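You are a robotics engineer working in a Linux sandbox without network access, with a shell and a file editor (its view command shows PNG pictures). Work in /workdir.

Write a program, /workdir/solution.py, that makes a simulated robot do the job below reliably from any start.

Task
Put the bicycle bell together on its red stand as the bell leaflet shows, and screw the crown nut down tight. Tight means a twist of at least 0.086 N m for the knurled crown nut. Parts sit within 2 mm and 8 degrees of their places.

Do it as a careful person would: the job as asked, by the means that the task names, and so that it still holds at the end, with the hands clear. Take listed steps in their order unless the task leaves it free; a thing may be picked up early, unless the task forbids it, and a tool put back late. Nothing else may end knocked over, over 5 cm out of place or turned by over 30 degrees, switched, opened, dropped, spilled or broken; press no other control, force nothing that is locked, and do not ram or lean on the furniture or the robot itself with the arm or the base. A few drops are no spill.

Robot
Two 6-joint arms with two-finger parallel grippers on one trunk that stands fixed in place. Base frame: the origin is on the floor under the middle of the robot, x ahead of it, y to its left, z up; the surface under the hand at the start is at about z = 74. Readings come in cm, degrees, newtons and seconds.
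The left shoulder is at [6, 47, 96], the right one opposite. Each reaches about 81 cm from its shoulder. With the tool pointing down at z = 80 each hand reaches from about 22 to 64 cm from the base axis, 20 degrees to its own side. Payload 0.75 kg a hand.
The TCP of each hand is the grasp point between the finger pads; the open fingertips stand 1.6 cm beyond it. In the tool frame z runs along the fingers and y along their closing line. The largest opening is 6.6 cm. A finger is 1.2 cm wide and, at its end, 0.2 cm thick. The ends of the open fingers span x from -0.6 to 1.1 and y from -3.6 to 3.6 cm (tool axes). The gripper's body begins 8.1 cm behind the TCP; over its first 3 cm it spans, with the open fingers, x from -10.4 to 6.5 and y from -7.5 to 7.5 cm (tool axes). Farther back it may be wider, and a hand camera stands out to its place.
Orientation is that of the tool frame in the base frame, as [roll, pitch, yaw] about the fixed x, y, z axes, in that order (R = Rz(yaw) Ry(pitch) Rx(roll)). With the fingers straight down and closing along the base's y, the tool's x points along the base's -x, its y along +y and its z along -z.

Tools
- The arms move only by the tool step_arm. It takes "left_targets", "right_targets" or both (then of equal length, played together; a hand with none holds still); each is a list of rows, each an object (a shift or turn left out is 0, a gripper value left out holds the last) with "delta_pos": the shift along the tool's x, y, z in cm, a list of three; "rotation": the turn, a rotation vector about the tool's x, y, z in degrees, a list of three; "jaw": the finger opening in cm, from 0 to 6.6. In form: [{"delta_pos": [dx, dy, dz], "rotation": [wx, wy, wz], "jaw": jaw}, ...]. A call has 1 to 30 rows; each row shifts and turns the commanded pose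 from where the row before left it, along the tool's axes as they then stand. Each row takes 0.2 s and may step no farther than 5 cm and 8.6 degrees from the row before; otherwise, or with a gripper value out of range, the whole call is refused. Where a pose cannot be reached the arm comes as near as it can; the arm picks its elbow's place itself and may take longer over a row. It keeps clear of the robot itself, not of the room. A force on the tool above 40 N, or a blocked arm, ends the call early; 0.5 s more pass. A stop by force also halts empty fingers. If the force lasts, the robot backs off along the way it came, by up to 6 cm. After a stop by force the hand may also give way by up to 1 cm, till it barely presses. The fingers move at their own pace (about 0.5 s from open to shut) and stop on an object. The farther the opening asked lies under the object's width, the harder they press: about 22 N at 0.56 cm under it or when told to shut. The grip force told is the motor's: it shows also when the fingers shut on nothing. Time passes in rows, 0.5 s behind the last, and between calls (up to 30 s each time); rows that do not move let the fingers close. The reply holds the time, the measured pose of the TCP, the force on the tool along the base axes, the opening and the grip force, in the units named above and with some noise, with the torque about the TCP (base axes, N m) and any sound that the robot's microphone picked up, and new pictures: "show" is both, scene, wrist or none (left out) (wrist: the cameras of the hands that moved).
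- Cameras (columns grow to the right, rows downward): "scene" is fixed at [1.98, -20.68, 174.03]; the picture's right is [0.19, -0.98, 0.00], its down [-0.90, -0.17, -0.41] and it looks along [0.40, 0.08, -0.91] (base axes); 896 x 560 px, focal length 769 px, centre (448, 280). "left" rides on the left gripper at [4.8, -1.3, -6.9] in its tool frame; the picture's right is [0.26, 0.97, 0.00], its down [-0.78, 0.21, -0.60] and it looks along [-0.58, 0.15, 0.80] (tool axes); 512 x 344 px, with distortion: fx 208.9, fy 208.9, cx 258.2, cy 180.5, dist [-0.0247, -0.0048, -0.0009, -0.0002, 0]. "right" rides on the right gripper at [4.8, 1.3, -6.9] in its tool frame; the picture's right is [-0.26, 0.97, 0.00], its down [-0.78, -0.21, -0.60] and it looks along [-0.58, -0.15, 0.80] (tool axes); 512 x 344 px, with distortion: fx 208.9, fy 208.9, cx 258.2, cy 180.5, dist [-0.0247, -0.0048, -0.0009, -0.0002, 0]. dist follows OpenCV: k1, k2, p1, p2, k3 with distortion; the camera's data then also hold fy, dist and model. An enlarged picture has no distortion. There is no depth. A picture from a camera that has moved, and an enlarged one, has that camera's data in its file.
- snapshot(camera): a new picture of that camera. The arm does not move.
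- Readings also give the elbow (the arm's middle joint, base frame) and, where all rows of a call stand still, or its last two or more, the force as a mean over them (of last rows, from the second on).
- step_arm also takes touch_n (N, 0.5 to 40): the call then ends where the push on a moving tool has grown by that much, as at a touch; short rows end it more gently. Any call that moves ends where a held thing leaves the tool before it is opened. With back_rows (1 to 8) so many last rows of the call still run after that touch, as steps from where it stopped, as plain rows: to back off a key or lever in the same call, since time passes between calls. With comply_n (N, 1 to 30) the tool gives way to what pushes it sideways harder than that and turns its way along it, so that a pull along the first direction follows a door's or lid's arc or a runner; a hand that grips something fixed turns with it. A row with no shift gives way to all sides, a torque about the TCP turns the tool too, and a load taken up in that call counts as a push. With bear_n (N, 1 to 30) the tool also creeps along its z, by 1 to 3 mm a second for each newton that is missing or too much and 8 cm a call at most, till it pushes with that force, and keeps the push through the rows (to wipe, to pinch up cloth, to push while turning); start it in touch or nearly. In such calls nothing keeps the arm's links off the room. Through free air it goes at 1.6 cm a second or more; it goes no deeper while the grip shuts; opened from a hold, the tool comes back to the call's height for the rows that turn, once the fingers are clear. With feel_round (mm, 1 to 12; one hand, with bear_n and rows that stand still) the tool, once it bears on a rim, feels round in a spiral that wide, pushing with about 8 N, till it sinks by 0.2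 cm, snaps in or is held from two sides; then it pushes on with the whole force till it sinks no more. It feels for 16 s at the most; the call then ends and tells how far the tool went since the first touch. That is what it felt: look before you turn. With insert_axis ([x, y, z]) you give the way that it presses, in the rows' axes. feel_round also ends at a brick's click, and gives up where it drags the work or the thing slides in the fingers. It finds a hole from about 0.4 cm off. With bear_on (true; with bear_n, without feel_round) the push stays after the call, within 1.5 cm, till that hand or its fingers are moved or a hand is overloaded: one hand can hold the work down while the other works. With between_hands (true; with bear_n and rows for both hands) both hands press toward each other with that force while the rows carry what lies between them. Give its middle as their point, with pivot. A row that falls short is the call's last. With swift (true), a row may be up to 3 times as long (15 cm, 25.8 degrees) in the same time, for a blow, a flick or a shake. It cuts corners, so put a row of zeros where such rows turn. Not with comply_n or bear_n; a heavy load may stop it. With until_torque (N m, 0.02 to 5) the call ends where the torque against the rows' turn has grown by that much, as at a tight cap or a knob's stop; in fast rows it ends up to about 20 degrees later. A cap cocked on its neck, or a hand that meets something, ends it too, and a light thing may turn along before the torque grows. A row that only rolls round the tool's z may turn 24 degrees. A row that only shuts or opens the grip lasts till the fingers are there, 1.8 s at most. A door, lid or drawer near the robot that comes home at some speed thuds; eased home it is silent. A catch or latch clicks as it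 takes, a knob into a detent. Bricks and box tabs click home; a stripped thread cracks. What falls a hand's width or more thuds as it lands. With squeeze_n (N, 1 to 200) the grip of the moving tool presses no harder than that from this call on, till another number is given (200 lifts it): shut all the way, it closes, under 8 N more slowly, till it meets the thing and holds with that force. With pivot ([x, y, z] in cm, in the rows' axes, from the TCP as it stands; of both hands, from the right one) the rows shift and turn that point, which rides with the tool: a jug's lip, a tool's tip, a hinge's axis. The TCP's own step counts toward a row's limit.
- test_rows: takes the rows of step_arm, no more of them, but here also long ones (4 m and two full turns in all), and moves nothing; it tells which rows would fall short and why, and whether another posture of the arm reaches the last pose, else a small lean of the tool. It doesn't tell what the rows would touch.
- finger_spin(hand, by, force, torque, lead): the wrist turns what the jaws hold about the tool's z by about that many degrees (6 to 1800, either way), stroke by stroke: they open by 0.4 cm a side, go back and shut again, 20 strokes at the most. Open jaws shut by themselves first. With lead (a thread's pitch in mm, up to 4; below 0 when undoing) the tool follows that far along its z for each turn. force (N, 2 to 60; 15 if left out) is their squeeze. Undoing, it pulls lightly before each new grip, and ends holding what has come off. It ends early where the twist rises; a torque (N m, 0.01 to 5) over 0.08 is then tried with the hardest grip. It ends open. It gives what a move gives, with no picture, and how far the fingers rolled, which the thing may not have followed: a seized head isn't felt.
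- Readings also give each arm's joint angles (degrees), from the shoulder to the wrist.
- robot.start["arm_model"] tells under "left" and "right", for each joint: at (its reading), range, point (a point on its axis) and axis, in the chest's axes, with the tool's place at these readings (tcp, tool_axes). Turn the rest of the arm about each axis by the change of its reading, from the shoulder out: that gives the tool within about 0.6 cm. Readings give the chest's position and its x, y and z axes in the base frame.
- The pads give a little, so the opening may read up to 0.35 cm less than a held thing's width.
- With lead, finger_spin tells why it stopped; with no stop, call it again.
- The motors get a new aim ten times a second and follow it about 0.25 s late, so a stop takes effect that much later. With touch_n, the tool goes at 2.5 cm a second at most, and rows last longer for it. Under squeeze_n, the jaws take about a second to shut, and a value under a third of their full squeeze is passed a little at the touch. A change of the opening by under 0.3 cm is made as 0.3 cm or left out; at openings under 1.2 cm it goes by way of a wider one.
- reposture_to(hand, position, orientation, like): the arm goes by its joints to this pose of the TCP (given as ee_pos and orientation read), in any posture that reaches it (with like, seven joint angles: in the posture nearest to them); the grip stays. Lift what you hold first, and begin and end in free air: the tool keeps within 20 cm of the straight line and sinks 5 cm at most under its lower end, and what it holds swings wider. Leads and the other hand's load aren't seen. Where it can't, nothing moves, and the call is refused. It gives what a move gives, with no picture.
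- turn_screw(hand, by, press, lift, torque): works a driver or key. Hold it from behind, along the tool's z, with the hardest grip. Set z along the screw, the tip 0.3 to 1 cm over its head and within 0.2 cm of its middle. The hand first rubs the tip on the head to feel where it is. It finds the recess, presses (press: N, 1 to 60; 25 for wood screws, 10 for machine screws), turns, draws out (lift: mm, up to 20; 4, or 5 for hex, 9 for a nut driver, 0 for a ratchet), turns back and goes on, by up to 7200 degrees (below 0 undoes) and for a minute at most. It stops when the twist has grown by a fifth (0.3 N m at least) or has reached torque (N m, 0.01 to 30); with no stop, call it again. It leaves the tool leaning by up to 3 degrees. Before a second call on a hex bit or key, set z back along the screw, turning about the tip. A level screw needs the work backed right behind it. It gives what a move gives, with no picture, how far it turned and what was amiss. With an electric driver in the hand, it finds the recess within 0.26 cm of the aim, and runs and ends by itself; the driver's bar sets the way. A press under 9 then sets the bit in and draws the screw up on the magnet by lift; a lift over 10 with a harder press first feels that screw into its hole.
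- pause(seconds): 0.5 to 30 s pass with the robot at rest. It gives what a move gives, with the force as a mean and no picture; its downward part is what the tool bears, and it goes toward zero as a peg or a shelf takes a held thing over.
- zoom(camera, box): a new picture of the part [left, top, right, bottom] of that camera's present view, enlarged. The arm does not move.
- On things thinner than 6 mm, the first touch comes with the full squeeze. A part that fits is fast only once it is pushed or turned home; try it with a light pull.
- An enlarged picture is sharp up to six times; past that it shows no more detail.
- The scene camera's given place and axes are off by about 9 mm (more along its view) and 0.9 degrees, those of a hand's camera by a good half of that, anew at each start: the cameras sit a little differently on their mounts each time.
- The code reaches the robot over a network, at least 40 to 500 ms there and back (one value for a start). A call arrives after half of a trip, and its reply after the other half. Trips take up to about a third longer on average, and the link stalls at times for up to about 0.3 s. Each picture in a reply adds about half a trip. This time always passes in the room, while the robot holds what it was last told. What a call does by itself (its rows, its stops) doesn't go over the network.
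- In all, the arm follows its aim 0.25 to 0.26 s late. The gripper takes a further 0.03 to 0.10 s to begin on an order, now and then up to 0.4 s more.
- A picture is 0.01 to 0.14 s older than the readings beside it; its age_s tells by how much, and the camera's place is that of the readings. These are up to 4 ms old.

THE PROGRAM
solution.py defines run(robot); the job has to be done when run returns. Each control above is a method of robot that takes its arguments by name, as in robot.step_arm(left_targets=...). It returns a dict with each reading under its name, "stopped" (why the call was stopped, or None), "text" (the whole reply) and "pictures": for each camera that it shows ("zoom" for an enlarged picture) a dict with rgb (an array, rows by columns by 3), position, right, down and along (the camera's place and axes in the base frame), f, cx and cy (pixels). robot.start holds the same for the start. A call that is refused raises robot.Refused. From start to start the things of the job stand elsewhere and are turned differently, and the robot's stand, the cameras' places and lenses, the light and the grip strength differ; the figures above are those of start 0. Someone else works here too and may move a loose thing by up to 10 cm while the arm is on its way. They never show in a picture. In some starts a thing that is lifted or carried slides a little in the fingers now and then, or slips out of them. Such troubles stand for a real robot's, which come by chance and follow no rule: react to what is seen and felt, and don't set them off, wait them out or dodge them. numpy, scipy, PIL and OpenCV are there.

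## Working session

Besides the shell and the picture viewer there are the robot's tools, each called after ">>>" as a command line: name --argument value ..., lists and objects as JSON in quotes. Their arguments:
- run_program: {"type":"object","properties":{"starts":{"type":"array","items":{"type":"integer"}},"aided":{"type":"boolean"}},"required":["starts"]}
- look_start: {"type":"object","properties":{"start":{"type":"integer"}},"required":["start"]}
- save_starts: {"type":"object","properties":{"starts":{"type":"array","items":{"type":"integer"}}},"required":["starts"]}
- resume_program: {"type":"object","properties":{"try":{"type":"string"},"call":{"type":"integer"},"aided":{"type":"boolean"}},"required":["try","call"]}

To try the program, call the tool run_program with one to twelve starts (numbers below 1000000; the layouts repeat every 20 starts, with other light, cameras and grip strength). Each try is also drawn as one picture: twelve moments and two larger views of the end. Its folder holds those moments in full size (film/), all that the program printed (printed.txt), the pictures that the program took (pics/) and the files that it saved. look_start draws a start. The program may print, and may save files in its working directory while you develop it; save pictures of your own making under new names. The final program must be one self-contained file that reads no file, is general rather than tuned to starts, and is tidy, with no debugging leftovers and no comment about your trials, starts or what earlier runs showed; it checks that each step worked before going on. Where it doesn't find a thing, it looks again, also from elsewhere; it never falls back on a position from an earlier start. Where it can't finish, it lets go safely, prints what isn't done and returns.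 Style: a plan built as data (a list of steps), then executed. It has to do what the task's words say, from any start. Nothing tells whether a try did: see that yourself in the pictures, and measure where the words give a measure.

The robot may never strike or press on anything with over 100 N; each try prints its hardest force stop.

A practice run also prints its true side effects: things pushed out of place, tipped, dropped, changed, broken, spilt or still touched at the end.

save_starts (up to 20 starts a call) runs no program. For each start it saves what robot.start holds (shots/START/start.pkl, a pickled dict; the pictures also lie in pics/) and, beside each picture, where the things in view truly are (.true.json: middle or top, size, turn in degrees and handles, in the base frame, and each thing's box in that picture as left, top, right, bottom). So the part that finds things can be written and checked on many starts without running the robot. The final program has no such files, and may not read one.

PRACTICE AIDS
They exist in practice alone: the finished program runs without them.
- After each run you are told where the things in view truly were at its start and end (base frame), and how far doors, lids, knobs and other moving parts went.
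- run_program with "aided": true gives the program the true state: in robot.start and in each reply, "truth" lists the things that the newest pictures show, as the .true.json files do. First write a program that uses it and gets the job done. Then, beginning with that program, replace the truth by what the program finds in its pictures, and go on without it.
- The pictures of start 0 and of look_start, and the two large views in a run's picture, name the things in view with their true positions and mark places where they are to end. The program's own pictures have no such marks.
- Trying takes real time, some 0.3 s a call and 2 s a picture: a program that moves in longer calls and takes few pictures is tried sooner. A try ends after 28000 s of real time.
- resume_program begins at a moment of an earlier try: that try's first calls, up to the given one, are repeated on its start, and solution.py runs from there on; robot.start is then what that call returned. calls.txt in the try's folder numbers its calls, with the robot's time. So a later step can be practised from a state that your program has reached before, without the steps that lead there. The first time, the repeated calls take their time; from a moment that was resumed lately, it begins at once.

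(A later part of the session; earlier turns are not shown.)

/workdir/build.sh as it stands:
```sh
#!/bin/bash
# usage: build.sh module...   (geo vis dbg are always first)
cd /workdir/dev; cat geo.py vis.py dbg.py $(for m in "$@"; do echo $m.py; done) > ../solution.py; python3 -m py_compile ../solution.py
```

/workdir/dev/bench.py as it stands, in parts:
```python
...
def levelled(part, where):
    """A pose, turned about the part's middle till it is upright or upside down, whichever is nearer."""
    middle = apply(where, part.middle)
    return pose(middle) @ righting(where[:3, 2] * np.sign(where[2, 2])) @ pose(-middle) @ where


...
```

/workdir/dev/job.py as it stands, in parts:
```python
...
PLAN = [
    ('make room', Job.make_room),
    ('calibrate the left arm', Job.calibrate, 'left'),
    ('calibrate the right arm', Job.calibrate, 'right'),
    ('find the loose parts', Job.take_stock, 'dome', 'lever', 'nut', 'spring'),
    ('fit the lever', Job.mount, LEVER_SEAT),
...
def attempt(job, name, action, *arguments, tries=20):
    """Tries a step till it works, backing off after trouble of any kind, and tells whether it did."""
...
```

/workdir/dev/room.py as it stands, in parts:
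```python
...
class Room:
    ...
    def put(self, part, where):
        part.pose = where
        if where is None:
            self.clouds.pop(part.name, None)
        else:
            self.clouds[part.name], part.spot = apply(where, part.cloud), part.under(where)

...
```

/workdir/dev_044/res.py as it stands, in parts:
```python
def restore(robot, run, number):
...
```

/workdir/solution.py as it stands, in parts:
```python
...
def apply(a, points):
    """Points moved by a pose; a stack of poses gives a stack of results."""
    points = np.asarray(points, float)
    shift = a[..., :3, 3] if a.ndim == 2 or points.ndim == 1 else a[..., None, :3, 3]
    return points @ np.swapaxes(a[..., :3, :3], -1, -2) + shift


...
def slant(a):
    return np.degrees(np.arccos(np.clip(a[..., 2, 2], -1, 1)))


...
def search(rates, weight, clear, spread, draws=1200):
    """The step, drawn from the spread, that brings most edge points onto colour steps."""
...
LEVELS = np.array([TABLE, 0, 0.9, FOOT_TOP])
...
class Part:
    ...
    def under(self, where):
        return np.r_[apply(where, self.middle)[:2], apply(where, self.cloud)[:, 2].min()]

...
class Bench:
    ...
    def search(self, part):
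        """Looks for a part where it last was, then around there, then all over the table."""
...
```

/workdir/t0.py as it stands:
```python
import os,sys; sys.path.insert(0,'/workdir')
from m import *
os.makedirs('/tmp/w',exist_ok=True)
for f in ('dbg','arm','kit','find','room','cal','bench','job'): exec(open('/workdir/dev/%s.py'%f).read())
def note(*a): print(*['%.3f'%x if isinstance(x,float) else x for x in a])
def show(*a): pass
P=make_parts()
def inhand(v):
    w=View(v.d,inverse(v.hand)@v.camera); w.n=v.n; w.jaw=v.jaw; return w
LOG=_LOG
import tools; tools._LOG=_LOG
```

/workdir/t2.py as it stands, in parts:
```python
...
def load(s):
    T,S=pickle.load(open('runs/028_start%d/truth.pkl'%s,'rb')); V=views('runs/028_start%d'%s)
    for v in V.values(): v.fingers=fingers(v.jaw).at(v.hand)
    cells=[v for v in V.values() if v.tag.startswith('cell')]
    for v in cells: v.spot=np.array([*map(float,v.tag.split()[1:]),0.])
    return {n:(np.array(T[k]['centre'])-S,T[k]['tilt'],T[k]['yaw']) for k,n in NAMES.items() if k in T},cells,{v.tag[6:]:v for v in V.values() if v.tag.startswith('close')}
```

```bash
cd /workdir && awk -F'[][ ]+' '$2>=780 && $2<1000' runs/038_start709/log.txt | grep -v settled | cut -c1-170 | head -50; ls runs/038_start709 | grep -v "^s[0-9]" | head -30; pgrep -f ex1.py
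```

```text
[788 111] EXAMINE spring merits [0.533 0.591] score 0.335 [-8.944  0.287  0.279] tilt 0 yaw 170 low 0.00 sights 0.63 | 10.3 t0 z0.00, 9.8 t0 z0.00, 9.7 t0 z0.00, 8.7 t177
[788 114] way spring seat 3.564 right tilt 6 [-0.122 -1.631]
[802 114] pick spring right q [  59.   48.   67.   -4.   70. -102.] w 0.520 tool z [-0.105  0.104 -0.989] y [0.    0.995 0.105]
[802 114] look spring 0.42/0.52 n183 d0.13 [-0.092 -0.056  0.065  0.034  0.305  0.001]
[808 115] look spring 0.38/0.40 n182 [-0.028  0.044  0.025  0.005  0.054 -0.519]
[818 115] gripped spring 0.470 10.300 [-0.022  0.092  0.089 -0.253 -0.124  0.06 ]
[822 115] held spring 0.51/0.55 n119 [ 0.045  0.    -0.007  0.184  2.777  0.367] jaw 0.470
[822 115] way spring seat 2.488 right tilt 6 [-0.122 -1.631]
[837 116] drift 0.57/0.52 n408 [ 0.003 -0.007  0.043  0.061 -0.012 -0.001]
[837 117] held spring 0.45/0.43 n117 [ 0.009  0.002  0.003 -0.222  1.071  0.471] jaw 0.470
[837 117] hover q [41. 46. 61. 16. 70. 41.] oblique 21 release 0.080 0.901 moved 0.031
[845 118] drift 0.55/0.49 n416 [ 0.001 -0.007  0.035  0.053  0.003 -0.016]
[845 118] held spring 0.40/0.50 n118 [ -0.059  -0.015  -0.032   5.964 -16.115  -2.167] jaw 0.470
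[845 118] above [ 0.109 -0.023 -0.009]
[851 120] drift 0.69/0.69 n478 [-0.    -0.011  0.028  0.121  0.134  0.021]
[851 120] held spring 0.41/0.47 n113 d0.23 [ 0.007  0.001 -0.005  0.294  0.849  0.09 ] jaw 0.470
[851 120] above [ 0.002  0.021 -0.001]
[886 121] drift 0.67/0.67 n480 [-0.022 -0.013  0.029  0.138  0.146  0.058]
[886 121] held spring 0.38/0.58 n116 [ 0.091  0.013 -0.08  -8.307 15.721  2.399] jaw 0.470
[886 121] engaged [-0.066 -0.006  0.108]
[896 121] released 0.940 [ 0.016 -0.046  0.034  0.016  0.038  0.148]
[905 123] drift 0.58/0.58 n761 [ 0.014 -0.031  0.043  0.107 -0.019  0.012]
[905 124] look spring 0.30/0.33 n191 [-0.039  0.016  0.034  0.081 -0.853  0.795]
[905 124] INSPECT spring [-0.035  0.016  0.034  0.081 -0.852  0.796]
[905 124] ## step 6 calls None
[912 125] drift 0.57/0.56 n786 [-0.016 -0.04   0.051  0.208  0.058 -0.161]
[912 125] look lever 0.53/0.54 n242 [-0.043  0.041  0.03   0.13  -0.006 -2.889]
[912 125] INSPECT lever [-0.035  0.02   0.077  3.178 -2.811 -3.048]
[912 125] ## step 7 calls None
[912 125] ===== gear
[912 127] way gear seat 1.439 right tilt 0 [-0.1  1.5]
[929 127] pick gear right q [  63.   52.   57.   -5.   54. -147.] w 1.870 tool z [ 0.26   0.167 -0.951] y [ 0.541 -0.841  0.   ]
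[929 128] look gear 0.75/0.76 n288 [0.017 0.015 0.036 0.102 0.064 0.02 ]
[934 128] look gear 0.72/0.72 n334 [ 0.001 -0.034  0.013  0.059  0.047 -0.043]
[946 128] gripped gear 1.640 9.500 [-0.132  0.043  0.099 -0.095 -0.286 -0.009]
[951 128] held gear 0.69/0.68 n244 [-0.023  0.035  0.01   0.55  -0.046  0.493] jaw 1.640
[951 128] way gear seat 0.896 right tilt 0 [-0.1  1.5]
[976 130] drift 0.74/0.73 n246 [ 0.013 -0.012  0.016  0.068  0.135  0.038]
[976 130] held gear 0.58/0.58 n244 [-0.001  0.001  0.002 -0.056 -0.078  0.112] jaw 1.640
[976 130] hover q [ 45.  42.  69.  14.  54. 153.] oblique 10 release 0.080 0.555 moved 0.004
[981 132] drift 0.75/0.75 n300 [0.008 0.003 0.022 0.07  0.142 0.06 ]
[981 132] held gear 0.54/0.55 n244 [-0.002 -0.001  0.003 -0.058 -0.051 -0.008] jaw 1.640
[981 132] above [0.017 0.016 0.053]
calls.txt
film
film.png
log.txt
pics
printed.txt
solution.py
state00.pkl
state01.pkl
state02.pkl
state03.pkl
state04.pkl
state05.pkl
state06.pkl
state07.pkl
state08.pkl
state09.pkl
state10.pkl
state11.pkl
state12.pkl
state13.pkl
state14.pkl
state15.pkl
state16.pkl
state17.pkl
state18.pkl
state19.pkl
trace.pkl
views.pkl
18484
```

```bash
cd /workdir && export OMP_NUM_THREADS=1 OPENBLAS_NUM_THREADS=1; cat raw.py | head -20; python3 raw.py 038_start709 778 906 4 480
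```

```text
# raw views by time: raw.py run t0 t1 [cols] [w]
import sys,pickle,cv2,numpy as np
run,t0,t1=sys.argv[1],float(sys.argv[2]),float(sys.argv[3]); cols=int(sys.argv[4]) if len(sys.argv)>4 else 3; w=int(sys.argv[5]) if len(sys.argv)>5 else 512
f=open('runs/%s/views.pkl'%run,'rb'); ims=[]
while True:
    try: d=pickle.load(f)
    except EOFError: break
    if t0<=d['t']<=t1:
        im=cv2.imdecode(d['png'],1)[:,:,::-1]; im=(255*(im/255.)**.75).astype(np.uint8); im=cv2.resize(im,(w,w*346//512),interpolation=cv2.INTER_CUBIC)
        cv2.putText(im,'%d t%d'%(d['n'],d['t']),(4,im.shape[0]-6),0,.5,(255,255,0),1,cv2.LINE_AA); ims.append(im)
ims+=[np.zeros_like(ims[0])]*(-len(ims)%cols)
cv2.imwrite('pics/b.png',np.vstack([np.hstack(ims[i:i+cols]) for i in range(0,len(ims),cols)]))
```

View /workdir/pics/b.png

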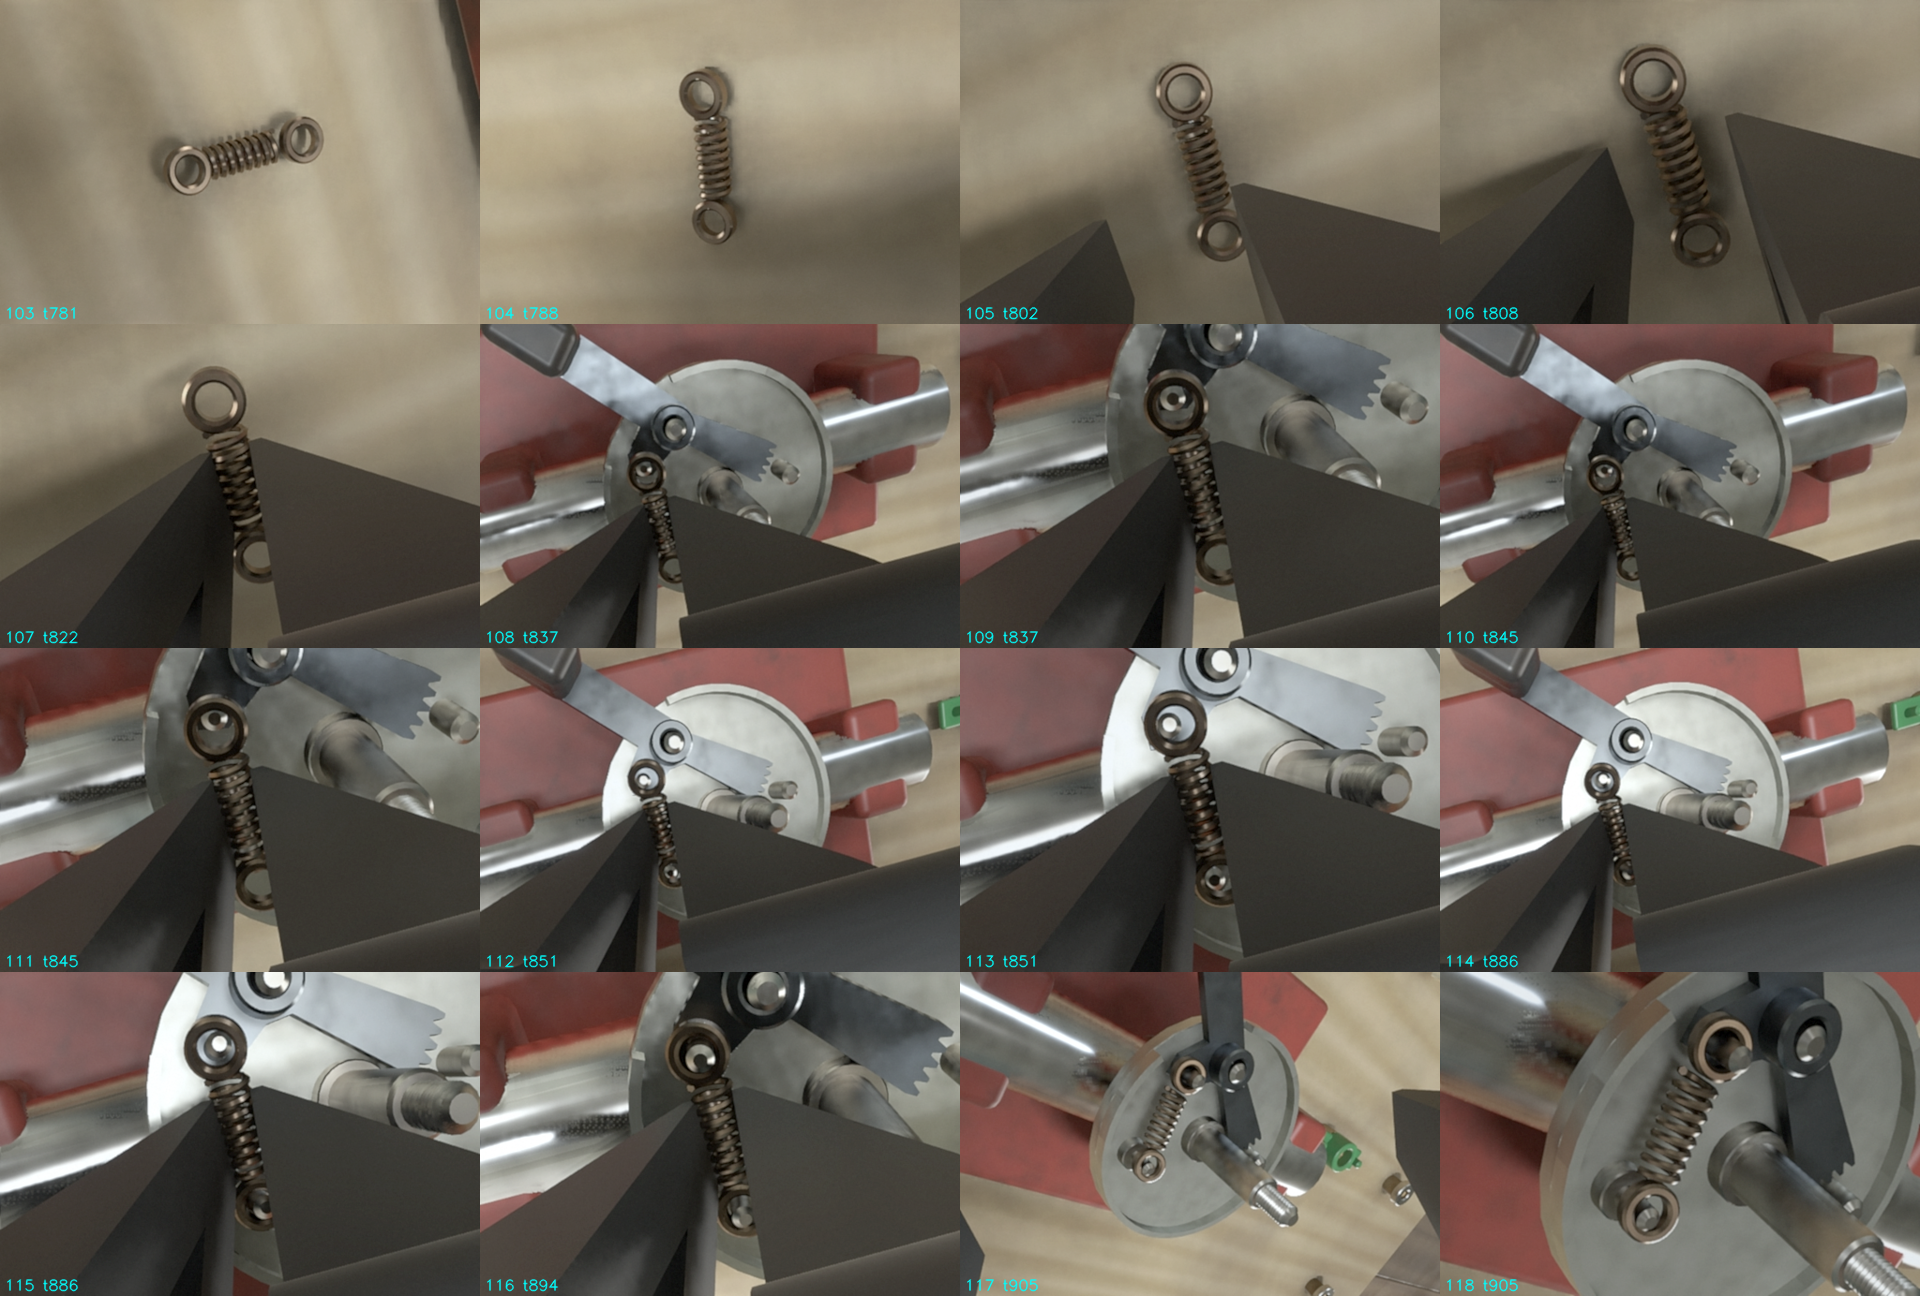

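```bash
cd /workdir && export OMP_NUM_THREADS=1 OPENBLAS_NUM_THREADS=1; for r in 1000:dome 1014:rotor 1003:spring; do s=${r%:*}; echo "== $s"; grep -E "FORCED|EXAMINE ${r#*:}|## step|DROPPED" runs/043_start$s/log.txt | cut -c1-110 | awk '/## step/{last=$0; next} {if(last){print last; last=""} print}' | grep -A4 -B1 "FORCED ${r#*:}"; done; head -3 runs/043_start1000/calls.txt; while pgrep -f ex1.py >/dev/null && [ $((++n)) -lt 50 ]; do sleep 10; done; python3 ex3.py other
```

```text
== 1000
[2240 174] ## step 16 calls None
[2327 176] FORCED dome [ 0.374  1.303 14.078]
[2331 176] DROPPED [0.316 1.436 6.21 ]
[2348 184] EXAMINE dome merits [0.245 0.194] score 0.203 [-0.381  1.492  8.071] tilt 15 yaw 66 low 6.26 sights
[2447 194] EXAMINE dome merits [0.236 0.099] score 0.184 [-3.081 -2.789  7.829] tilt 10 yaw 142 low 6.21 sight
[2472 202] EXAMINE dome merits [0.347 0.21 ] score 0.059 [-3.009 -2.228  9.508] tilt 23 yaw 52 low 7.37 sights
== 1014
[1250 122] ## step 10 calls None
[1296 123] FORCED rotor [-0.158  0.234 14.48 ]
[1299 123] DROPPED [-0.186  0.279  6.21 ]
[1314 130] EXAMINE rotor merits [0.252 0.195] score 0.210 [-0.036 -1.327  7.219] tilt 131 yaw 164 low 6.21 sig
[1363 137] EXAMINE rotor merits [0.481 0.459] score 0.518 [9.131 6.086 0.514] tilt 178 yaw -152 low 0.00 sight
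[1436 143] EXAMINE rotor merits [0.453 0.514] score 0.540 [-11.054   5.605   0.56 ] tilt 179 yaw 98 low 0.06 s
== 1003
[924 79] ## step 5 calls None
[977 81] FORCED spring [-2.073  0.951 19.568]
[980 81] DROPPED [-2.128  0.893  6.21 ]
[994 88] EXAMINE spring merits [0.346 0.325] score 0.251 [-2.658 -0.958  6.695] tilt 66 yaw 47 low 6.25 sights
[1063 96] EXAMINE spring merits [0.597 0.608] score 0.571 [-9.93   4.015  0.637] tilt 1 yaw 0 low 0.36 sights 
[1118 103] EXAMINE spring merits [0.588 0.603] score 0.559 [-9.937  4.017  0.688] tilt 1 yaw 0 low 0.41 sights
1 1.2 s reposture_to
2 2.7 s pause
3 7.7 s step_armTraceback (most recent call last):
  File "/workdir/ex3.py", line 9, in <module>
    R=pickle.load(open('/tmp/w/opt_%s.pkl'%sys.argv[1],'rb')); same=0; last=None
                  ~~~~^^^^^^^^^^^^^^^^^^^^^^^^^^^^^^^^^^^^^^
FileNotFoundError: [Errno 2] No such file or directory: '/tmp/w/opt_other.pkl'
```

```bash
cd /workdir && awk -F'[][ ]+' '$2>=2327 && $2<3100' runs/043_start1000/log.txt | grep -E "EXAMINE|leads|SETBACK|truth|way " | cut -c1-175 | head -32; for x in 1000:2332 1014:1300 1003:981; do awk -v t=${x#*:} '$2>=t-6 && $2<=t+3' runs/043_start${x%:*}/calls.txt | tr '\n' ';'; echo; done; pgrep -f ex1.py
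```

```text
[2327 176] SETBACK fit the dome forced drop
[2348 184] EXAMINE dome merits [0.245 0.194] score 0.203 [-0.381  1.492  8.071] tilt 15 yaw 66 low 6.26 sights 0.72 | 6.0 t15 z6.26, 5.8 t3 z7.18, 5.3 t16 z6.60, 4.2 t20 z6.27
[2430 186] leads dome 0.40 [-3.6 -3.5  6.2] 0.39 [-3.5 -1.3  7. ] 0.33 [-11.3 -10.8   0. ] 0.30 [12.6  3.4 -0.9] 0.24 [-1.4 -3.6  2. ]
[2447 194] EXAMINE dome merits [0.236 0.099] score 0.184 [-3.081 -2.789  7.829] tilt 10 yaw 142 low 6.21 sights 0.56 | 3.6 t10 z6.21, 2.3 t12 z6.38, 2.1 t23 z6.32, 2.0 t0 z6.3
[2472 202] EXAMINE dome merits [0.347 0.21 ] score 0.059 [-3.009 -2.228  9.508] tilt 23 yaw 52 low 7.37 sights 0.70 | 3.8 t23 z7.37, 3.2 t27 z6.51, 2.8 t18 z6.94, 2.8 t36 z6.9
[2499 207] EXAMINE dome merits [0.114 0.244] score 0.007 [-11.571 -10.457   2.041] tilt 20 yaw -104 low 0.00 sights 0.48 | 0.0 t20 z0.00, -0.2 t7 z0.09, -0.2 t7 z0.02, -0.3 t4
[2744 220] leads dome 0.49 [14.5  2.6 -0.9] 0.46 [ 0.8 -0.5  7. ] 0.43 [14.6  3.2 -0.9] 0.37 [-2.4 -1.6  6.2] 0.37 [ -9.8 -20.7   0. ]
[2777 227] EXAMINE dome merits [0.45  0.415] score 0.414 [14.579  2.816  0.2  ] tilt 179 yaw -49 low -0.90 sights 0.59 | 15.3 t179 z-0.90, 15.3 t179 z-0.90, 15.2 t179 z-0.90, 
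[2777 227] way dome seat 25.000
[2777 227] way dome rest 16.540 left tilt 84 [-10.698   3.051]
[2826 228] way dome rest 14.797 left tilt 102 [-10.456   2.928]
[2880 233] EXAMINE dome merits [0.246 0.22 ] score 0.234 [-12.267   0.254   2.586] tilt 24 yaw 171 low 0.38 sights 0.56 | 3.8 t24 z0.38, 2.5 t26 z0.00, 2.4 t17 z0.41, 2.3 t8 z
[2880 233]       truth chrome dome [-12.8  -0.9   1.1] yaw -60.000 tilt 180
[2910 234] leads dome 0.51 [-13.   -1.1   0. ] 0.34 [-14.9  -1.1  -0.9] 0.33 [-10.9  -1.7   0. ] 0.20 [0.9 7.2 0. ] 0.19 [-7.3 -8.3  0. ]
[2926 240] EXAMINE dome merits [0.467 0.399] score 0.486 [-12.802  -0.899   1.1  ] tilt 179 yaw 103 low 0.00 sights 0.58 | 17.5 t179 z0.00, 17.4 t179 z0.00, 8.1 t0 z0.90, 5.6 
[2926 240]       truth chrome dome [-12.8  -0.9   1.1] yaw -60.000 tilt 180
[2926 240] way dome seat 25.000
[2926 241] way dome rest 15.724 left tilt 108 [-10.685   2.997]
[2984 242] way dome rest 15.033 left tilt 108 [-10.53    4.934]
[3030 247] EXAMINE dome merits [0.279 0.329] score 0.268 [-11.789   2.188   2.398] tilt 26 yaw -67 low 0.15 sights 0.58 | 6.3 t26 z0.15, 6.3 t0 z0.90, 3.5 t19 z0.11, 3.0 t0 z0
[3030 247]       truth chrome dome [-12.2   1.5   1.1] yaw 171.000 tilt 180
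[3060 248] leads dome 0.47 [-11.5   1.7   0. ] 0.33 [-11.5  -0.4   0. ] 0.28 [-0.8 12.5  0. ] 0.21 [-6.7 -1.2  0. ] 0.21 [-6.7 -0.1  0. ]
[3076 253] EXAMINE dome merits [0.433 0.447] score 0.471 [-12.203   1.505   1.1  ] tilt 179 yaw 43 low 0.00 sights 0.54 | 18.1 t179 z0.00, 17.9 t179 z0.00, 17.9 t179 z0.00, 17
[3076 253]       truth chrome dome [-12.2   1.5   1.1] yaw 171.000 tilt 180
[3076 253] way dome seat 25.000
[3076 254] way dome rest 15.498 left tilt 108 [-10.335   4.807]
1171 2327.6 s pause;1172 2328.9 s reposture_to;1173 2330.4 s pause;1174 2331.8 s pause;1175 2333.6 s step_arm;
835 1294.8 s step_arm;836 1296.4 s pause;837 1297.2 s reposture_to;838 1298.3 s pause;839 1299.3 s pause;840 1300.7 s step_arm;
588 975.9 s step_arm;589 977.5 s pause;590 978.4 s reposture_to;591 979.6 s pause;592 980.7 s pause;593 982.2 s step_arm;
```

```bash
cd /workdir && cat > dev/e25.py <<'E'
def run(robot):
    job = restore(robot, '043_start1000', 16)
    part = job.parts['dome']; job.room.put(part, None); part.spot = np.array([14.6, 2.8, -0.9])
    attempt(job, *PLAN[16], tries=2)
    attempt(job, *PLAN[-1])
E
cat > dev/e26.py <<'E'
def run(robot):
    job = restore(robot, '043_start1014', 10)
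    part = job.parts['rotor']; job.room.put(part, None); part.spot = np.array([9.1, 6.1, 0])
    attempt(job, *PLAN[10], tries=2)
    attempt(job, *PLAN[-1])
E
cat > dev/e27.py <<'E'
def run(robot):
    job = restore(robot, '043_start1003', 5)
    part = job.parts['spring']; job.room.put(part, None); part.spot = np.array([-9.9, 4.0, 0])
    attempt(job, *PLAN[5], tries=3)
    attempt(job, *PLAN[-1])
E
for x in 1000:2777 1014:1363 1003:1063; do awk -v t=${x#*:} '$2>=t-4 && $2<=t+3' runs/043_start${x%:*}/calls.txt | tr '\n' ';'; echo; done; ./build.sh arm kit find room cal bench job res e27; pgrep -f ex1.py
```

```text
1416 2774.7 s step_arm;1417 2775.9 s reposture_to;1418 2777.3 s pause;1419 2777.8 s zoom;
884 1361.5 s step_arm;885 1362.3 s reposture_to;886 1363.4 s pause;887 1363.5 s zoom;
646 1061.3 s step_arm;647 1062.1 s reposture_to;648 1063.2 s pause;649 1063.4 s zoom;
```

>>> resume_program --try "043_start1003" --call 649 --aided true

```text
start 1003: the program ran to its end; ended at 1366 s after 172 calls; force stops 0; side effects: none; picture: runs/045_start1003/film.png
truly, at the start (base frame, cm): thumb lever middle [48.8, 6.9, 75.6], turned 120.0 degrees; return spring middle [26.8, 6.9, 75.2], turned -1.0 degrees; white gear middle [30.5, 17.5, 75.9], turned -90.0 degrees; brass pinion middle [30.5, 25.0, 76.0], turned -90.0 degrees; green rotor middle [38.5, 18.5, 76.2], turned -90.0 degrees; striker ring middle [38.8, 26.0, 75.9], turned -90.0 degrees; striker ring middle [45.6, 26.0, 75.9], turned -90.0 degrees; chrome dome middle [38.6, -17.7, 76.0], turned -110.0 degrees; knurled crown nut middle [31.1, 0.7, 75.5], turned 13.0 degrees; bell stand middle [39.0, 6.0, 79.7], turned -90.0 degrees; bell board middle [38.0, 6.0, 75.1],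 turned -90.0 degrees; bell leaflet middle [65.0, -21.5, 87.3], turned -90.0 degrees; folded orange t-shirt middle [67.4, 34.2, 77.1], turned -89.0 degrees; orange t-shirt middle [68.7, 11.6, 76.6], its own corners (two of the hem, then the upper outer ends) [[66.4, 17.1, 74.6], [71.1, 14.5, 74.2], [65.3, 10.6, 74.1], [83.3, 11.7, 74.7]], the middle of its top edge [72.5, 7.6, 74.2], 20% lying open; folded orange t-shirt middle [68.0, 34.9, 75.0], turned -91.0 degrees
truly, at the end (base frame, cm): thumb lever middle [36.6, 4.8, 81.8], turned -90.0 degrees; return spring middle [39.0, 4.4, 81.7], turned 1.0 degrees; white gear middle [30.6, 17.6, 75.9], turned -90.0 degrees; brass pinion middle [30.6, 25.1, 76.0], turned -90.0 degrees; green rotor middle [38.6, 18.6, 76.2], turned -90.0 degrees; striker ring middle [38.9, 26.1, 75.9], turned -90.0 degrees; striker ring middle [45.7, 26.1, 75.9], turned -90.0 degrees; chrome dome middle [38.7, -17.6, 76.0], turned -110.0 degrees; knurled crown nut middle [31.2, 0.8, 75.5], turned 13.0 degrees; cage nut middle [49.0, -46.5, 76.1], turned -90.0 degrees; cage nut middle [49.0, -53.0, 76.1], turned -90.0 degrees; worn pulley middle [50.0, -60.5, 76.1], turned -90.0 degrees; dust shield middle [55.5, -46.5, 75.9], turned -90.0 degrees; dust shield middle [55.5, -53.0, 75.9], turned -90.0 degrees; pulley middle [50.5, -69.0, 76.1], turned -90.0 degrees; dust shield middle [62.0, -46.5, 75.9], turned -90.0 degrees
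```

```bash
cd /workdir && export OMP_NUM_THREADS=1 OPENBLAS_NUM_THREADS=1; cat /tmp/w/o2.txt; python3 ex3.py other; grep -v "settled\|drift" $(ls -d runs/045*)/log.txt | cut -c1-170 | head -70
```

```text
  4 037t602  282 dome   T 15 (-12.6 -24.1) | 14.6 0.49 t 13 z-0.64 * | 13.8 0.49 t 15 z-0.85 *
196 041t814  989 gear   T180 (-11.7   5.2) | 14.5 0.67 t179 z 0.00 * | 17.4 0.64 t  0 z 0.00 *
265 0431000 3298 dome   T180 (-12.6  -0.2) |  8.4 0.32 t170 z 0.00   | 16.2 0.45 t180 z 0.00 *
295 0431000 5773 dome   T180 (-11.9  -1.1) |  4.8 0.14 t  0 z 0.00   | 19.2 0.54 t179 z 0.00 *
425 0431001 1373 gear   T180 (-10.6  -1.8) | 14.6 0.65 t179 z 0.00 * | 17.6 0.62 t  0 z 0.00 *
593 0431014 1750 rotor  T180 (-12.3   4.1) |  9.3 0.42 t165 z 0.00 * | 11.9 0.50 t180 z 0.00 *
same 192 of 199
[0 0] ===== spring
[1079 8] EXAMINE spring merits [0.604 0.596] score 0.578 [-9.894  4.001  0.262] tilt 180 yaw 0 low 0.00 sights 0.63 | 13.0 t180 z0.00, 12.7 t180 z0.00, 12.6 t180 z0.00, 1
[1079 8]       truth return spring [-9.9  4.   0.3] yaw 0.000 tilt 180
[1079 8] way spring seat 25.000
[1079 13] way spring rest 23.571 left tilt 132 [ -1.193 -11.971]
[1097 13] pick spring left q [-56.  28. 104.  -6.  42. -53.] w 0.520 tool z [0.    0.105 0.995] y [-0.    -0.995  0.105]
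[1097 13] look spring 0.46/0.46 n224 [ 0.003  0.001 -0.013  0.105 -0.912 -0.022]
[1102 14] look spring 0.39/0.41 n179 [ 0.018  0.018  0.022 -0.046 -0.429  0.145]
[1113 14] gripped spring 0.460 11.000 [ 0.031  0.074  0.073 -0.132  0.056  0.053]
[1117 14] held spring 0.62/0.65 n138 [ 0.03   0.015 -0.029  0.81  -0.147  0.943] jaw 0.460
[1117 14] way spring rest 22.722 left tilt 132 [ -1.195 -11.992]
[1137 15] released 0.930 [-0.047  0.006 -0.03  -0.058  0.163  0.124]
[1155 21] EXAMINE spring merits [0.577 0.503] score 0.497 [ -1.091 -12.038   0.374] tilt 102 yaw 89 low 0.05 sights 0.53 | 10.4 t102 z0.05, 9.9 t104 z0.04, 9.4 t97 z0.03,
[1155 21]       truth return spring [ -1.1 -12.    0.3] yaw -91.000 tilt 106
[1155 21] way spring seat 25.000
[1155 24] way spring rest 11.004 right tilt 36 [ 9.021 -6.153]
[1180 24] pick spring right q [46. 55. 54. 15. 84. 42.] w 2.700 tool z [-0.    -0.995 -0.105] y [ 1. -0.  0.]
[1180 25] look spring 0.49/0.50 n198 [ 0.018  0.053 -0.018 -0.225  4.88   0.023]
[1185 25] look spring 0.46/0.47 n228 [-0.007 -0.016 -0.009  0.115  0.31  -0.032]
[1196 25] gripped spring 2.670 9.700 [ 0.025 -0.056 -0.011  0.047  0.079  0.028]
[1201 25] held spring 0.48/0.49 n220 [-0.03   0.043 -0.018  0.156 -1.849  0.47 ] jaw 2.670
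[1201 25] way spring rest 10.324 right tilt 36 [ -0.882 -12.099]
[1223 25] released 3.070 [ 0.023  0.03   0.063  0.063 -0.072 -0.017]
[1239 32] EXAMINE spring merits [0.614 0.597] score 0.541 [ -0.828 -12.323   0.262] tilt 0 yaw 51 low 0.00 sights 0.52 | 16.4 t0 z0.00, 16.4 t0 z0.00, 16.3 t0 z0.00, 16.2
[1239 32]       truth return spring [ -0.8 -12.4   0.3] yaw 52.000 tilt 0
[1239 33] way spring seat 5.183 right tilt 8 [-0.111 -1.602]
[1257 33] pick spring right q [48. 45. 71.  8. 65. -8.] w 0.520 tool z [ 0.     0.105 -0.995] y [0.    0.995 0.105]
[1257 33] look spring 0.49/0.49 n307 [ 0.048 -0.006  0.034  0.087 -0.122  0.171]
[1262 34] look spring 0.45/0.47 n358 [ 0.006 -0.016  0.02  -0.032  0.024 -0.112]
[1278 34] gripped spring 0.490 9.800 [-0.058  0.092  0.116 -0.031 -0.122  0.156]
[1282 34] held spring 0.52/0.57 n298 [-0.077  0.032 -0.024 -3.612  0.044  0.471] jaw 0.490
[1282 34] way spring seat 4.903 right tilt 11 [-0.111 -1.602]
[1290 35] held spring 0.57/0.58 n299 [ 0.007 -0.002 -0.02  -1.99   0.11  -0.076] jaw 0.490
[1290 35] hover q [53. 52. 49. 11. 68. 49.] oblique 28 release 0.080 0.602 moved 0.035
[1303 37] held spring 0.52/0.52 n298 [ 0.009 -0.001 -0.02  -0.89   0.21  -0.012] jaw 0.490
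[1303 37] above [-0.022 -0.002 -0.048]
[1332 38] held spring 0.49/0.48 n297 [ 0.011  0.001 -0.018 -0.064  0.219 -0.047] jaw 0.490
[1332 38] engaged [-0.015 -0.006  0.075]
[1339 38] released 0.960 [-0.     0.021 -0.011  0.012 -0.044  0.048]
[1348 40] look spring 0.56/0.58 n290 [-0.003 -0.035  0.022  3.302  0.316 -0.155]
[1348 40] INSPECT spring [-0.004 -0.02   0.022  3.303  0.311 -0.154]
[1348 40]       truth return spring [ 0.  -1.6  6.8] yaw 1.000 tilt 4
```

```bash
cd /workdir; export OMP_NUM_THREADS=1 OPENBLAS_NUM_THREADS=1
cat > ex4.py <<'E'
from t0 import *
import re
R=pickle.load(open('/tmp/w/opt_other.pkl','rb')); last=None
for i,(run,t,name,line,truth,merit,opts) in R.items():
    if name not in sys.argv[1].split(','): continue
    part=P[name]; best=max(opts,key=lambda o:o[1]); p=apply(best[3],part.middle); tt='?'
    if best[2]<.25 or best[2]+merit<.71: continue
    for tr in truth:
        m=re.search(r'\[([^\]]*)\] yaw (\S+) tilt (\S+)',tr[10:])
        if np.linalg.norm((np.array(m[1].split(),float)-p)[:2])<1.5: tt=m[3]
    s='%3d %-4s %s %4d T%3s (%5.1f %5.1f)'%(i,name[:4],run[5:8]+run[-4:],t,tt,*p[:2])
    for lo,hi in ((0,4),(176,181),(4,176)):
        c=[o for o in opts if lo<=slant(o[3])<hi]
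        if c:
            o=max(c,key=lambda o:o[1]); z=min(part.under(levelled(part,o[3]) if hi-lo<9 else o[3])[2]-LEVELS,key=abs)
            s+=' | %4.1f %.2f t%3d %5.2f'%(o[1],o[2],slant(o[3]),z)
        else: s+=' |'+' '*21
    key=(run,tuple(p[:2].round(0)))
    if key!=last: print(s)
    last=key
E
python3 ex4.py gear,nut,rotor,pinion,"first ring","second ring"
```

```text
  2 nut  037t600  394 T  0 (  7.4  13.5) | 12.2 0.51 t  0 -0.00 | 10.9 0.45 t179 -0.34 |  3.0 0.18 t 63 -0.38
 14 nut  037t605  326 T  0 ( -8.9  -6.8) | 12.4 0.50 t  0  0.06 | 10.8 0.46 t179 -0.26 |  3.4 0.19 t 18 -0.21
 17 gear 037t605  692 T  0 (  0.2   9.1) | 22.0 0.79 t  0 -0.03 | 20.1 0.73 t179  0.27 |  4.3 0.16 t154 -0.07
 25 nut  037t609  346 T  0 (-15.2  -9.2) | 13.7 0.56 t  0  0.01 | 11.6 0.48 t179 -0.28 |  2.9 0.12 t 68 -0.12
 42 nut  037t611  347 T  0 (-12.2   1.5) | 10.8 0.46 t  0 -0.01 |  8.7 0.37 t179 -0.33 |  2.6 0.12 t 78 -0.17
 60 nut  037t615  350 T  0 (  6.5 -13.0) | 14.4 0.57 t  0  0.00 | 13.0 0.53 t179 -0.31 |  3.6 0.17 t 63 -0.31
 64 nut  037t616  361 T  0 (-12.2 -17.9) | 13.9 0.55 t  0  0.09 | 12.3 0.47 t179 -0.22 |  3.5 0.21 t 64 -0.26
 77 nut  037t617 2065 T  0 (  6.6   9.0) | 13.3 0.51 t  0  0.03 | 11.9 0.49 t179 -0.29 |  5.0 0.24 t  8  0.01
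 80 nut  038t701  350 T  ? ( -9.3 -17.4) | 12.5 0.49 t  0  0.00 | 10.6 0.45 t179 -0.31 |  5.5 0.26 t  7 -0.05
 86 nut  038t703  366 T  ? ( -7.9  -5.3) | 13.6 0.56 t  0 -0.01 | 10.6 0.44 t179 -0.33 |  4.4 0.21 t 16 -0.28
 90 nut  038t706  374 T  ? (  0.4 -18.9) | 15.2 0.56 t  0 -0.14 | 13.7 0.54 t179  0.42 |  5.2 0.22 t  7 -0.10
 98 nut  038t709  402 T  ? (-15.2  -9.2) | 14.0 0.55 t  0  0.05 | 12.3 0.51 t179 -0.27 |  4.1 0.22 t 12 -0.04
109 nut  038t712  357 T  ? ( -1.9 -17.1) | 12.2 0.49 t  0  0.03 | 11.1 0.48 t179 -0.29 |  4.5 0.23 t 62 -0.33
118 nut  038t714  366 T  ? ( 13.7  -3.1) |                      |                      |  9.3 0.38 t 89  0.01
122 nut  038t714 1833 T  ? ( 17.1  -2.5) |                      |                      |  8.7 0.32 t 90  0.09
130 nut  038t714 2026 T  ? ( 17.1  -2.5) |                      |                      |  8.2 0.32 t 90  0.08
134 nut  038t714 2124 T  ? ( 17.1  -2.5) |                      |                      |  8.0 0.32 t 89  0.06
138 nut  038t714 2223 T  ? ( 17.1  -2.5) |                      |                      |  8.5 0.33 t 89  0.05
142 nut  038t717  363 T  ? (  8.5   0.4) | 14.6 0.56 t  0 -0.01 | 13.3 0.52 t179 -0.33 |  4.8 0.19 t 55 -0.41
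149 nut  038t718  368 T  ? ( 11.2   2.3) | 13.4 0.51 t  0  0.05 | 11.9 0.50 t179 -0.27 |  3.4 0.13 t 79 -0.14
153 nut  038t719  354 T  ? (  9.8 -12.0) | 11.4 0.44 t  0  0.00 |  9.5 0.40 t179 -0.32 |  3.1 0.17 t 25 -0.31
192 nut  041t814  413 T 90 ( 13.8  -3.0) |  1.4 0.15 t  0  0.08 |  0.3 0.10 t180  0.05 | 15.0 0.57 t 89  0.03
195 gear 041t814  888 T180 ( -2.4   9.6) | 18.1 0.67 t  0 -0.33 | 18.5 0.69 t179 -0.03 |  4.3 0.22 t 19 -0.29
196 gear 041t814  989 T180 (-11.7   5.2) | 14.5 0.64 t  0 -0.30 | 15.2 0.67 t179 -0.01 |  5.4 0.25 t 21 -0.27
197 gear 041t814 1111 T180 ( -9.5   5.5) | 13.9 0.64 t  0 -0.27 | 14.1 0.64 t179  0.03 |  5.6 0.29 t 19 -0.28
200 nut  041t814 2514 T147 (-11.0   2.0) |                      |                      | 15.0 0.56 t147 -0.03
201 nut  041t814 2606 T 90 ( -9.2   6.3) |  2.6 0.19 t  0  0.34 |  1.4 0.12 t179 -0.21 | 11.0 0.51 t 90  0.08
205 nut  041t829  359 T  0 (-15.2  -9.2) | 11.0 0.38 t  0  0.03 |  9.9 0.35 t179 -0.26 |  3.0 0.14 t 14 -0.11
222 gear 041t829 1503 T180 ( -5.9   7.6) | 15.7 0.59 t  0 -0.31 | 16.7 0.63 t179 -0.02 |  5.1 0.26 t 21 -0.27
225 gear 041t829 1790 T  0 ( -2.7  -0.2) | 20.1 0.75 t  0  0.06 | 18.4 0.70 t179  0.36 |  3.2 0.08 t 59 -0.22
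243 gear 042t829 1815 T  0 ( -2.7  -0.2) | 16.4 0.72 t  0  0.07 | 14.6 0.65 t179  0.36 |  3.3 0.11 t153  0.03
253 gear 0431000 1385 T  0 (-17.4   6.9) | 21.5 0.77 t  0  0.05 | 19.9 0.72 t179  0.35 |  4.4 0.14 t 51 -0.09
425 gear 0431001 1373 T180 (-10.6  -1.8) | 15.1 0.64 t  0 -0.31 | 15.4 0.65 t179 -0.01 |  5.4 0.25 t 21 -0.29
431 roto 0431001 2044 T  0 ( -7.0  13.6) | 13.2 0.39 t  0  0.01 |  8.6 0.34 t178 -0.12 |                     
433 firs 0431001 2297 T  0 (  1.2  15.0) | 12.6 0.42 t  0 -0.06 |  9.6 0.40 t179 -0.18 |                     
439 nut  0431003  377 T  0 ( -7.9  -5.3) | 15.9 0.64 t  0  0.01 | 13.0 0.53 t179 -0.32 |  4.5 0.20 t 46 -0.32
466 nut  0431005  382 T  0 ( -8.9  -6.8) | 12.4 0.48 t  0 -0.01 | 10.5 0.38 t179 -0.32 |  6.1 0.28 t 13 -0.20
475 gear 0431005 1286 T 90 (  8.4  14.3) |                      |                      | 12.8 0.51 t 90 -0.16
477 gear 0431005 1486 T  0 (-10.9  -0.5) | 17.2 0.75 t  0  0.09 | 15.8 0.70 t179  0.39 |  4.9 0.21 t159  0.20
515 seco 0431006 1814 T180 ( 10.7   7.2) | 14.6 0.53 t  0 -0.07 | 11.0 0.50 t178 -0.24 |  6.4 0.35 t149  0.28
521 nut  0431006 2791 T 90 ( 15.2  -3.9) |                      |                      | 12.4 0.58 t 89  0.00
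552 firs 0431009 1721 T  0 (  0.7  14.6) | 11.0 0.41 t  0 -0.02 |  8.9 0.41 t178 -0.14 |  4.1 0.12 t 64 -0.30
557 nut  0431010  374 T  0 ( -8.2 -15.0) | 11.5 0.46 t  0  0.05 | 10.1 0.41 t179 -0.26 |  1.4 0.10 t 17  0.07
563 nut  0431012  354 T  0 ( -2.0 -17.2) | 11.8 0.48 t  0  0.02 | 10.8 0.46 t179 -0.30 |  3.9 0.24 t 14 -0.21
572 pini 0431012 1352 T  0 ( -5.8   3.3) | 12.8 0.52 t  0  0.05 | 12.8 0.53 t179  0.05 |  3.7 0.07 t118 -0.05
574 roto 0431012 1619 T 23 (  1.1   4.0) |  3.0 0.13 t  0  4.46 |  4.3 0.09 t179  4.40 | 15.4 0.51 t 23  3.39
576 seco 0431012 2029 T180 (  1.3  20.8) | 11.6 0.41 t  0 -0.06 |  8.9 0.40 t178 -0.15 |                     
585 pini 0431014 1033 T  ? ( -1.3   0.4) |  2.0 0.15 t  0  4.02 |  2.9 0.21 t179  4.31 |  9.0 0.46 t108  4.73
586 pini 0431014 1101 T 90 ( -6.2  12.2) |                      |                      | 10.7 0.50 t 90 -0.01
589 roto 0431014 1436 T180 (-11.1   5.6) |  5.5 0.26 t  0  0.09 | 12.7 0.54 t179  0.07 |  5.8 0.15 t152  0.40
593 roto 0431014 1750 T180 (-12.3   4.1) |  5.2 0.22 t  2  0.05 | 10.8 0.50 t179  0.03 |  9.8 0.42 t165 -0.07
594 roto 0431014 1827 T180 (-12.4   5.2) |  6.0 0.28 t  0  0.07 | 12.0 0.51 t179  0.08 |  8.3 0.37 t154 -0.11
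598 roto 0431014 2125 T180 (-11.3   5.5) |  6.5 0.29 t  0  0.09 | 13.3 0.58 t179  0.08 | 11.5 0.50 t169 -0.09
599 roto 0431014 2194 T180 (-12.9   4.2) |  4.6 0.20 t  0  0.07 | 10.3 0.49 t179  0.02 |  7.9 0.39 t165 -0.15
600 roto 0431014 2260 T180 (-11.7   5.1) |  5.5 0.24 t  0  0.07 | 11.0 0.52 t179  0.08 | 10.3 0.43 t167 -0.10
602 roto 0431014 2358 T 90 (-11.7   4.4) |                      |                      | 13.4 0.59 t 90  0.02
649 nut  0431017  377 T  0 (  8.5   0.4) | 11.2 0.41 t  0 -0.01 |  8.9 0.39 t179 -0.32 |  3.0 0.14 t 17 -0.14
687 roto 0431018 1474 T  0 (  8.1  10.5) | 14.9 0.46 t  0  0.10 |  6.3 0.27 t179  0.06 |  5.2 0.26 t121 -0.26
693 seco 0431018 2389 T  0 ( 19.0  -2.2) | 12.8 0.49 t  0 -0.02 | 10.0 0.46 t179 -0.13 |                     
```

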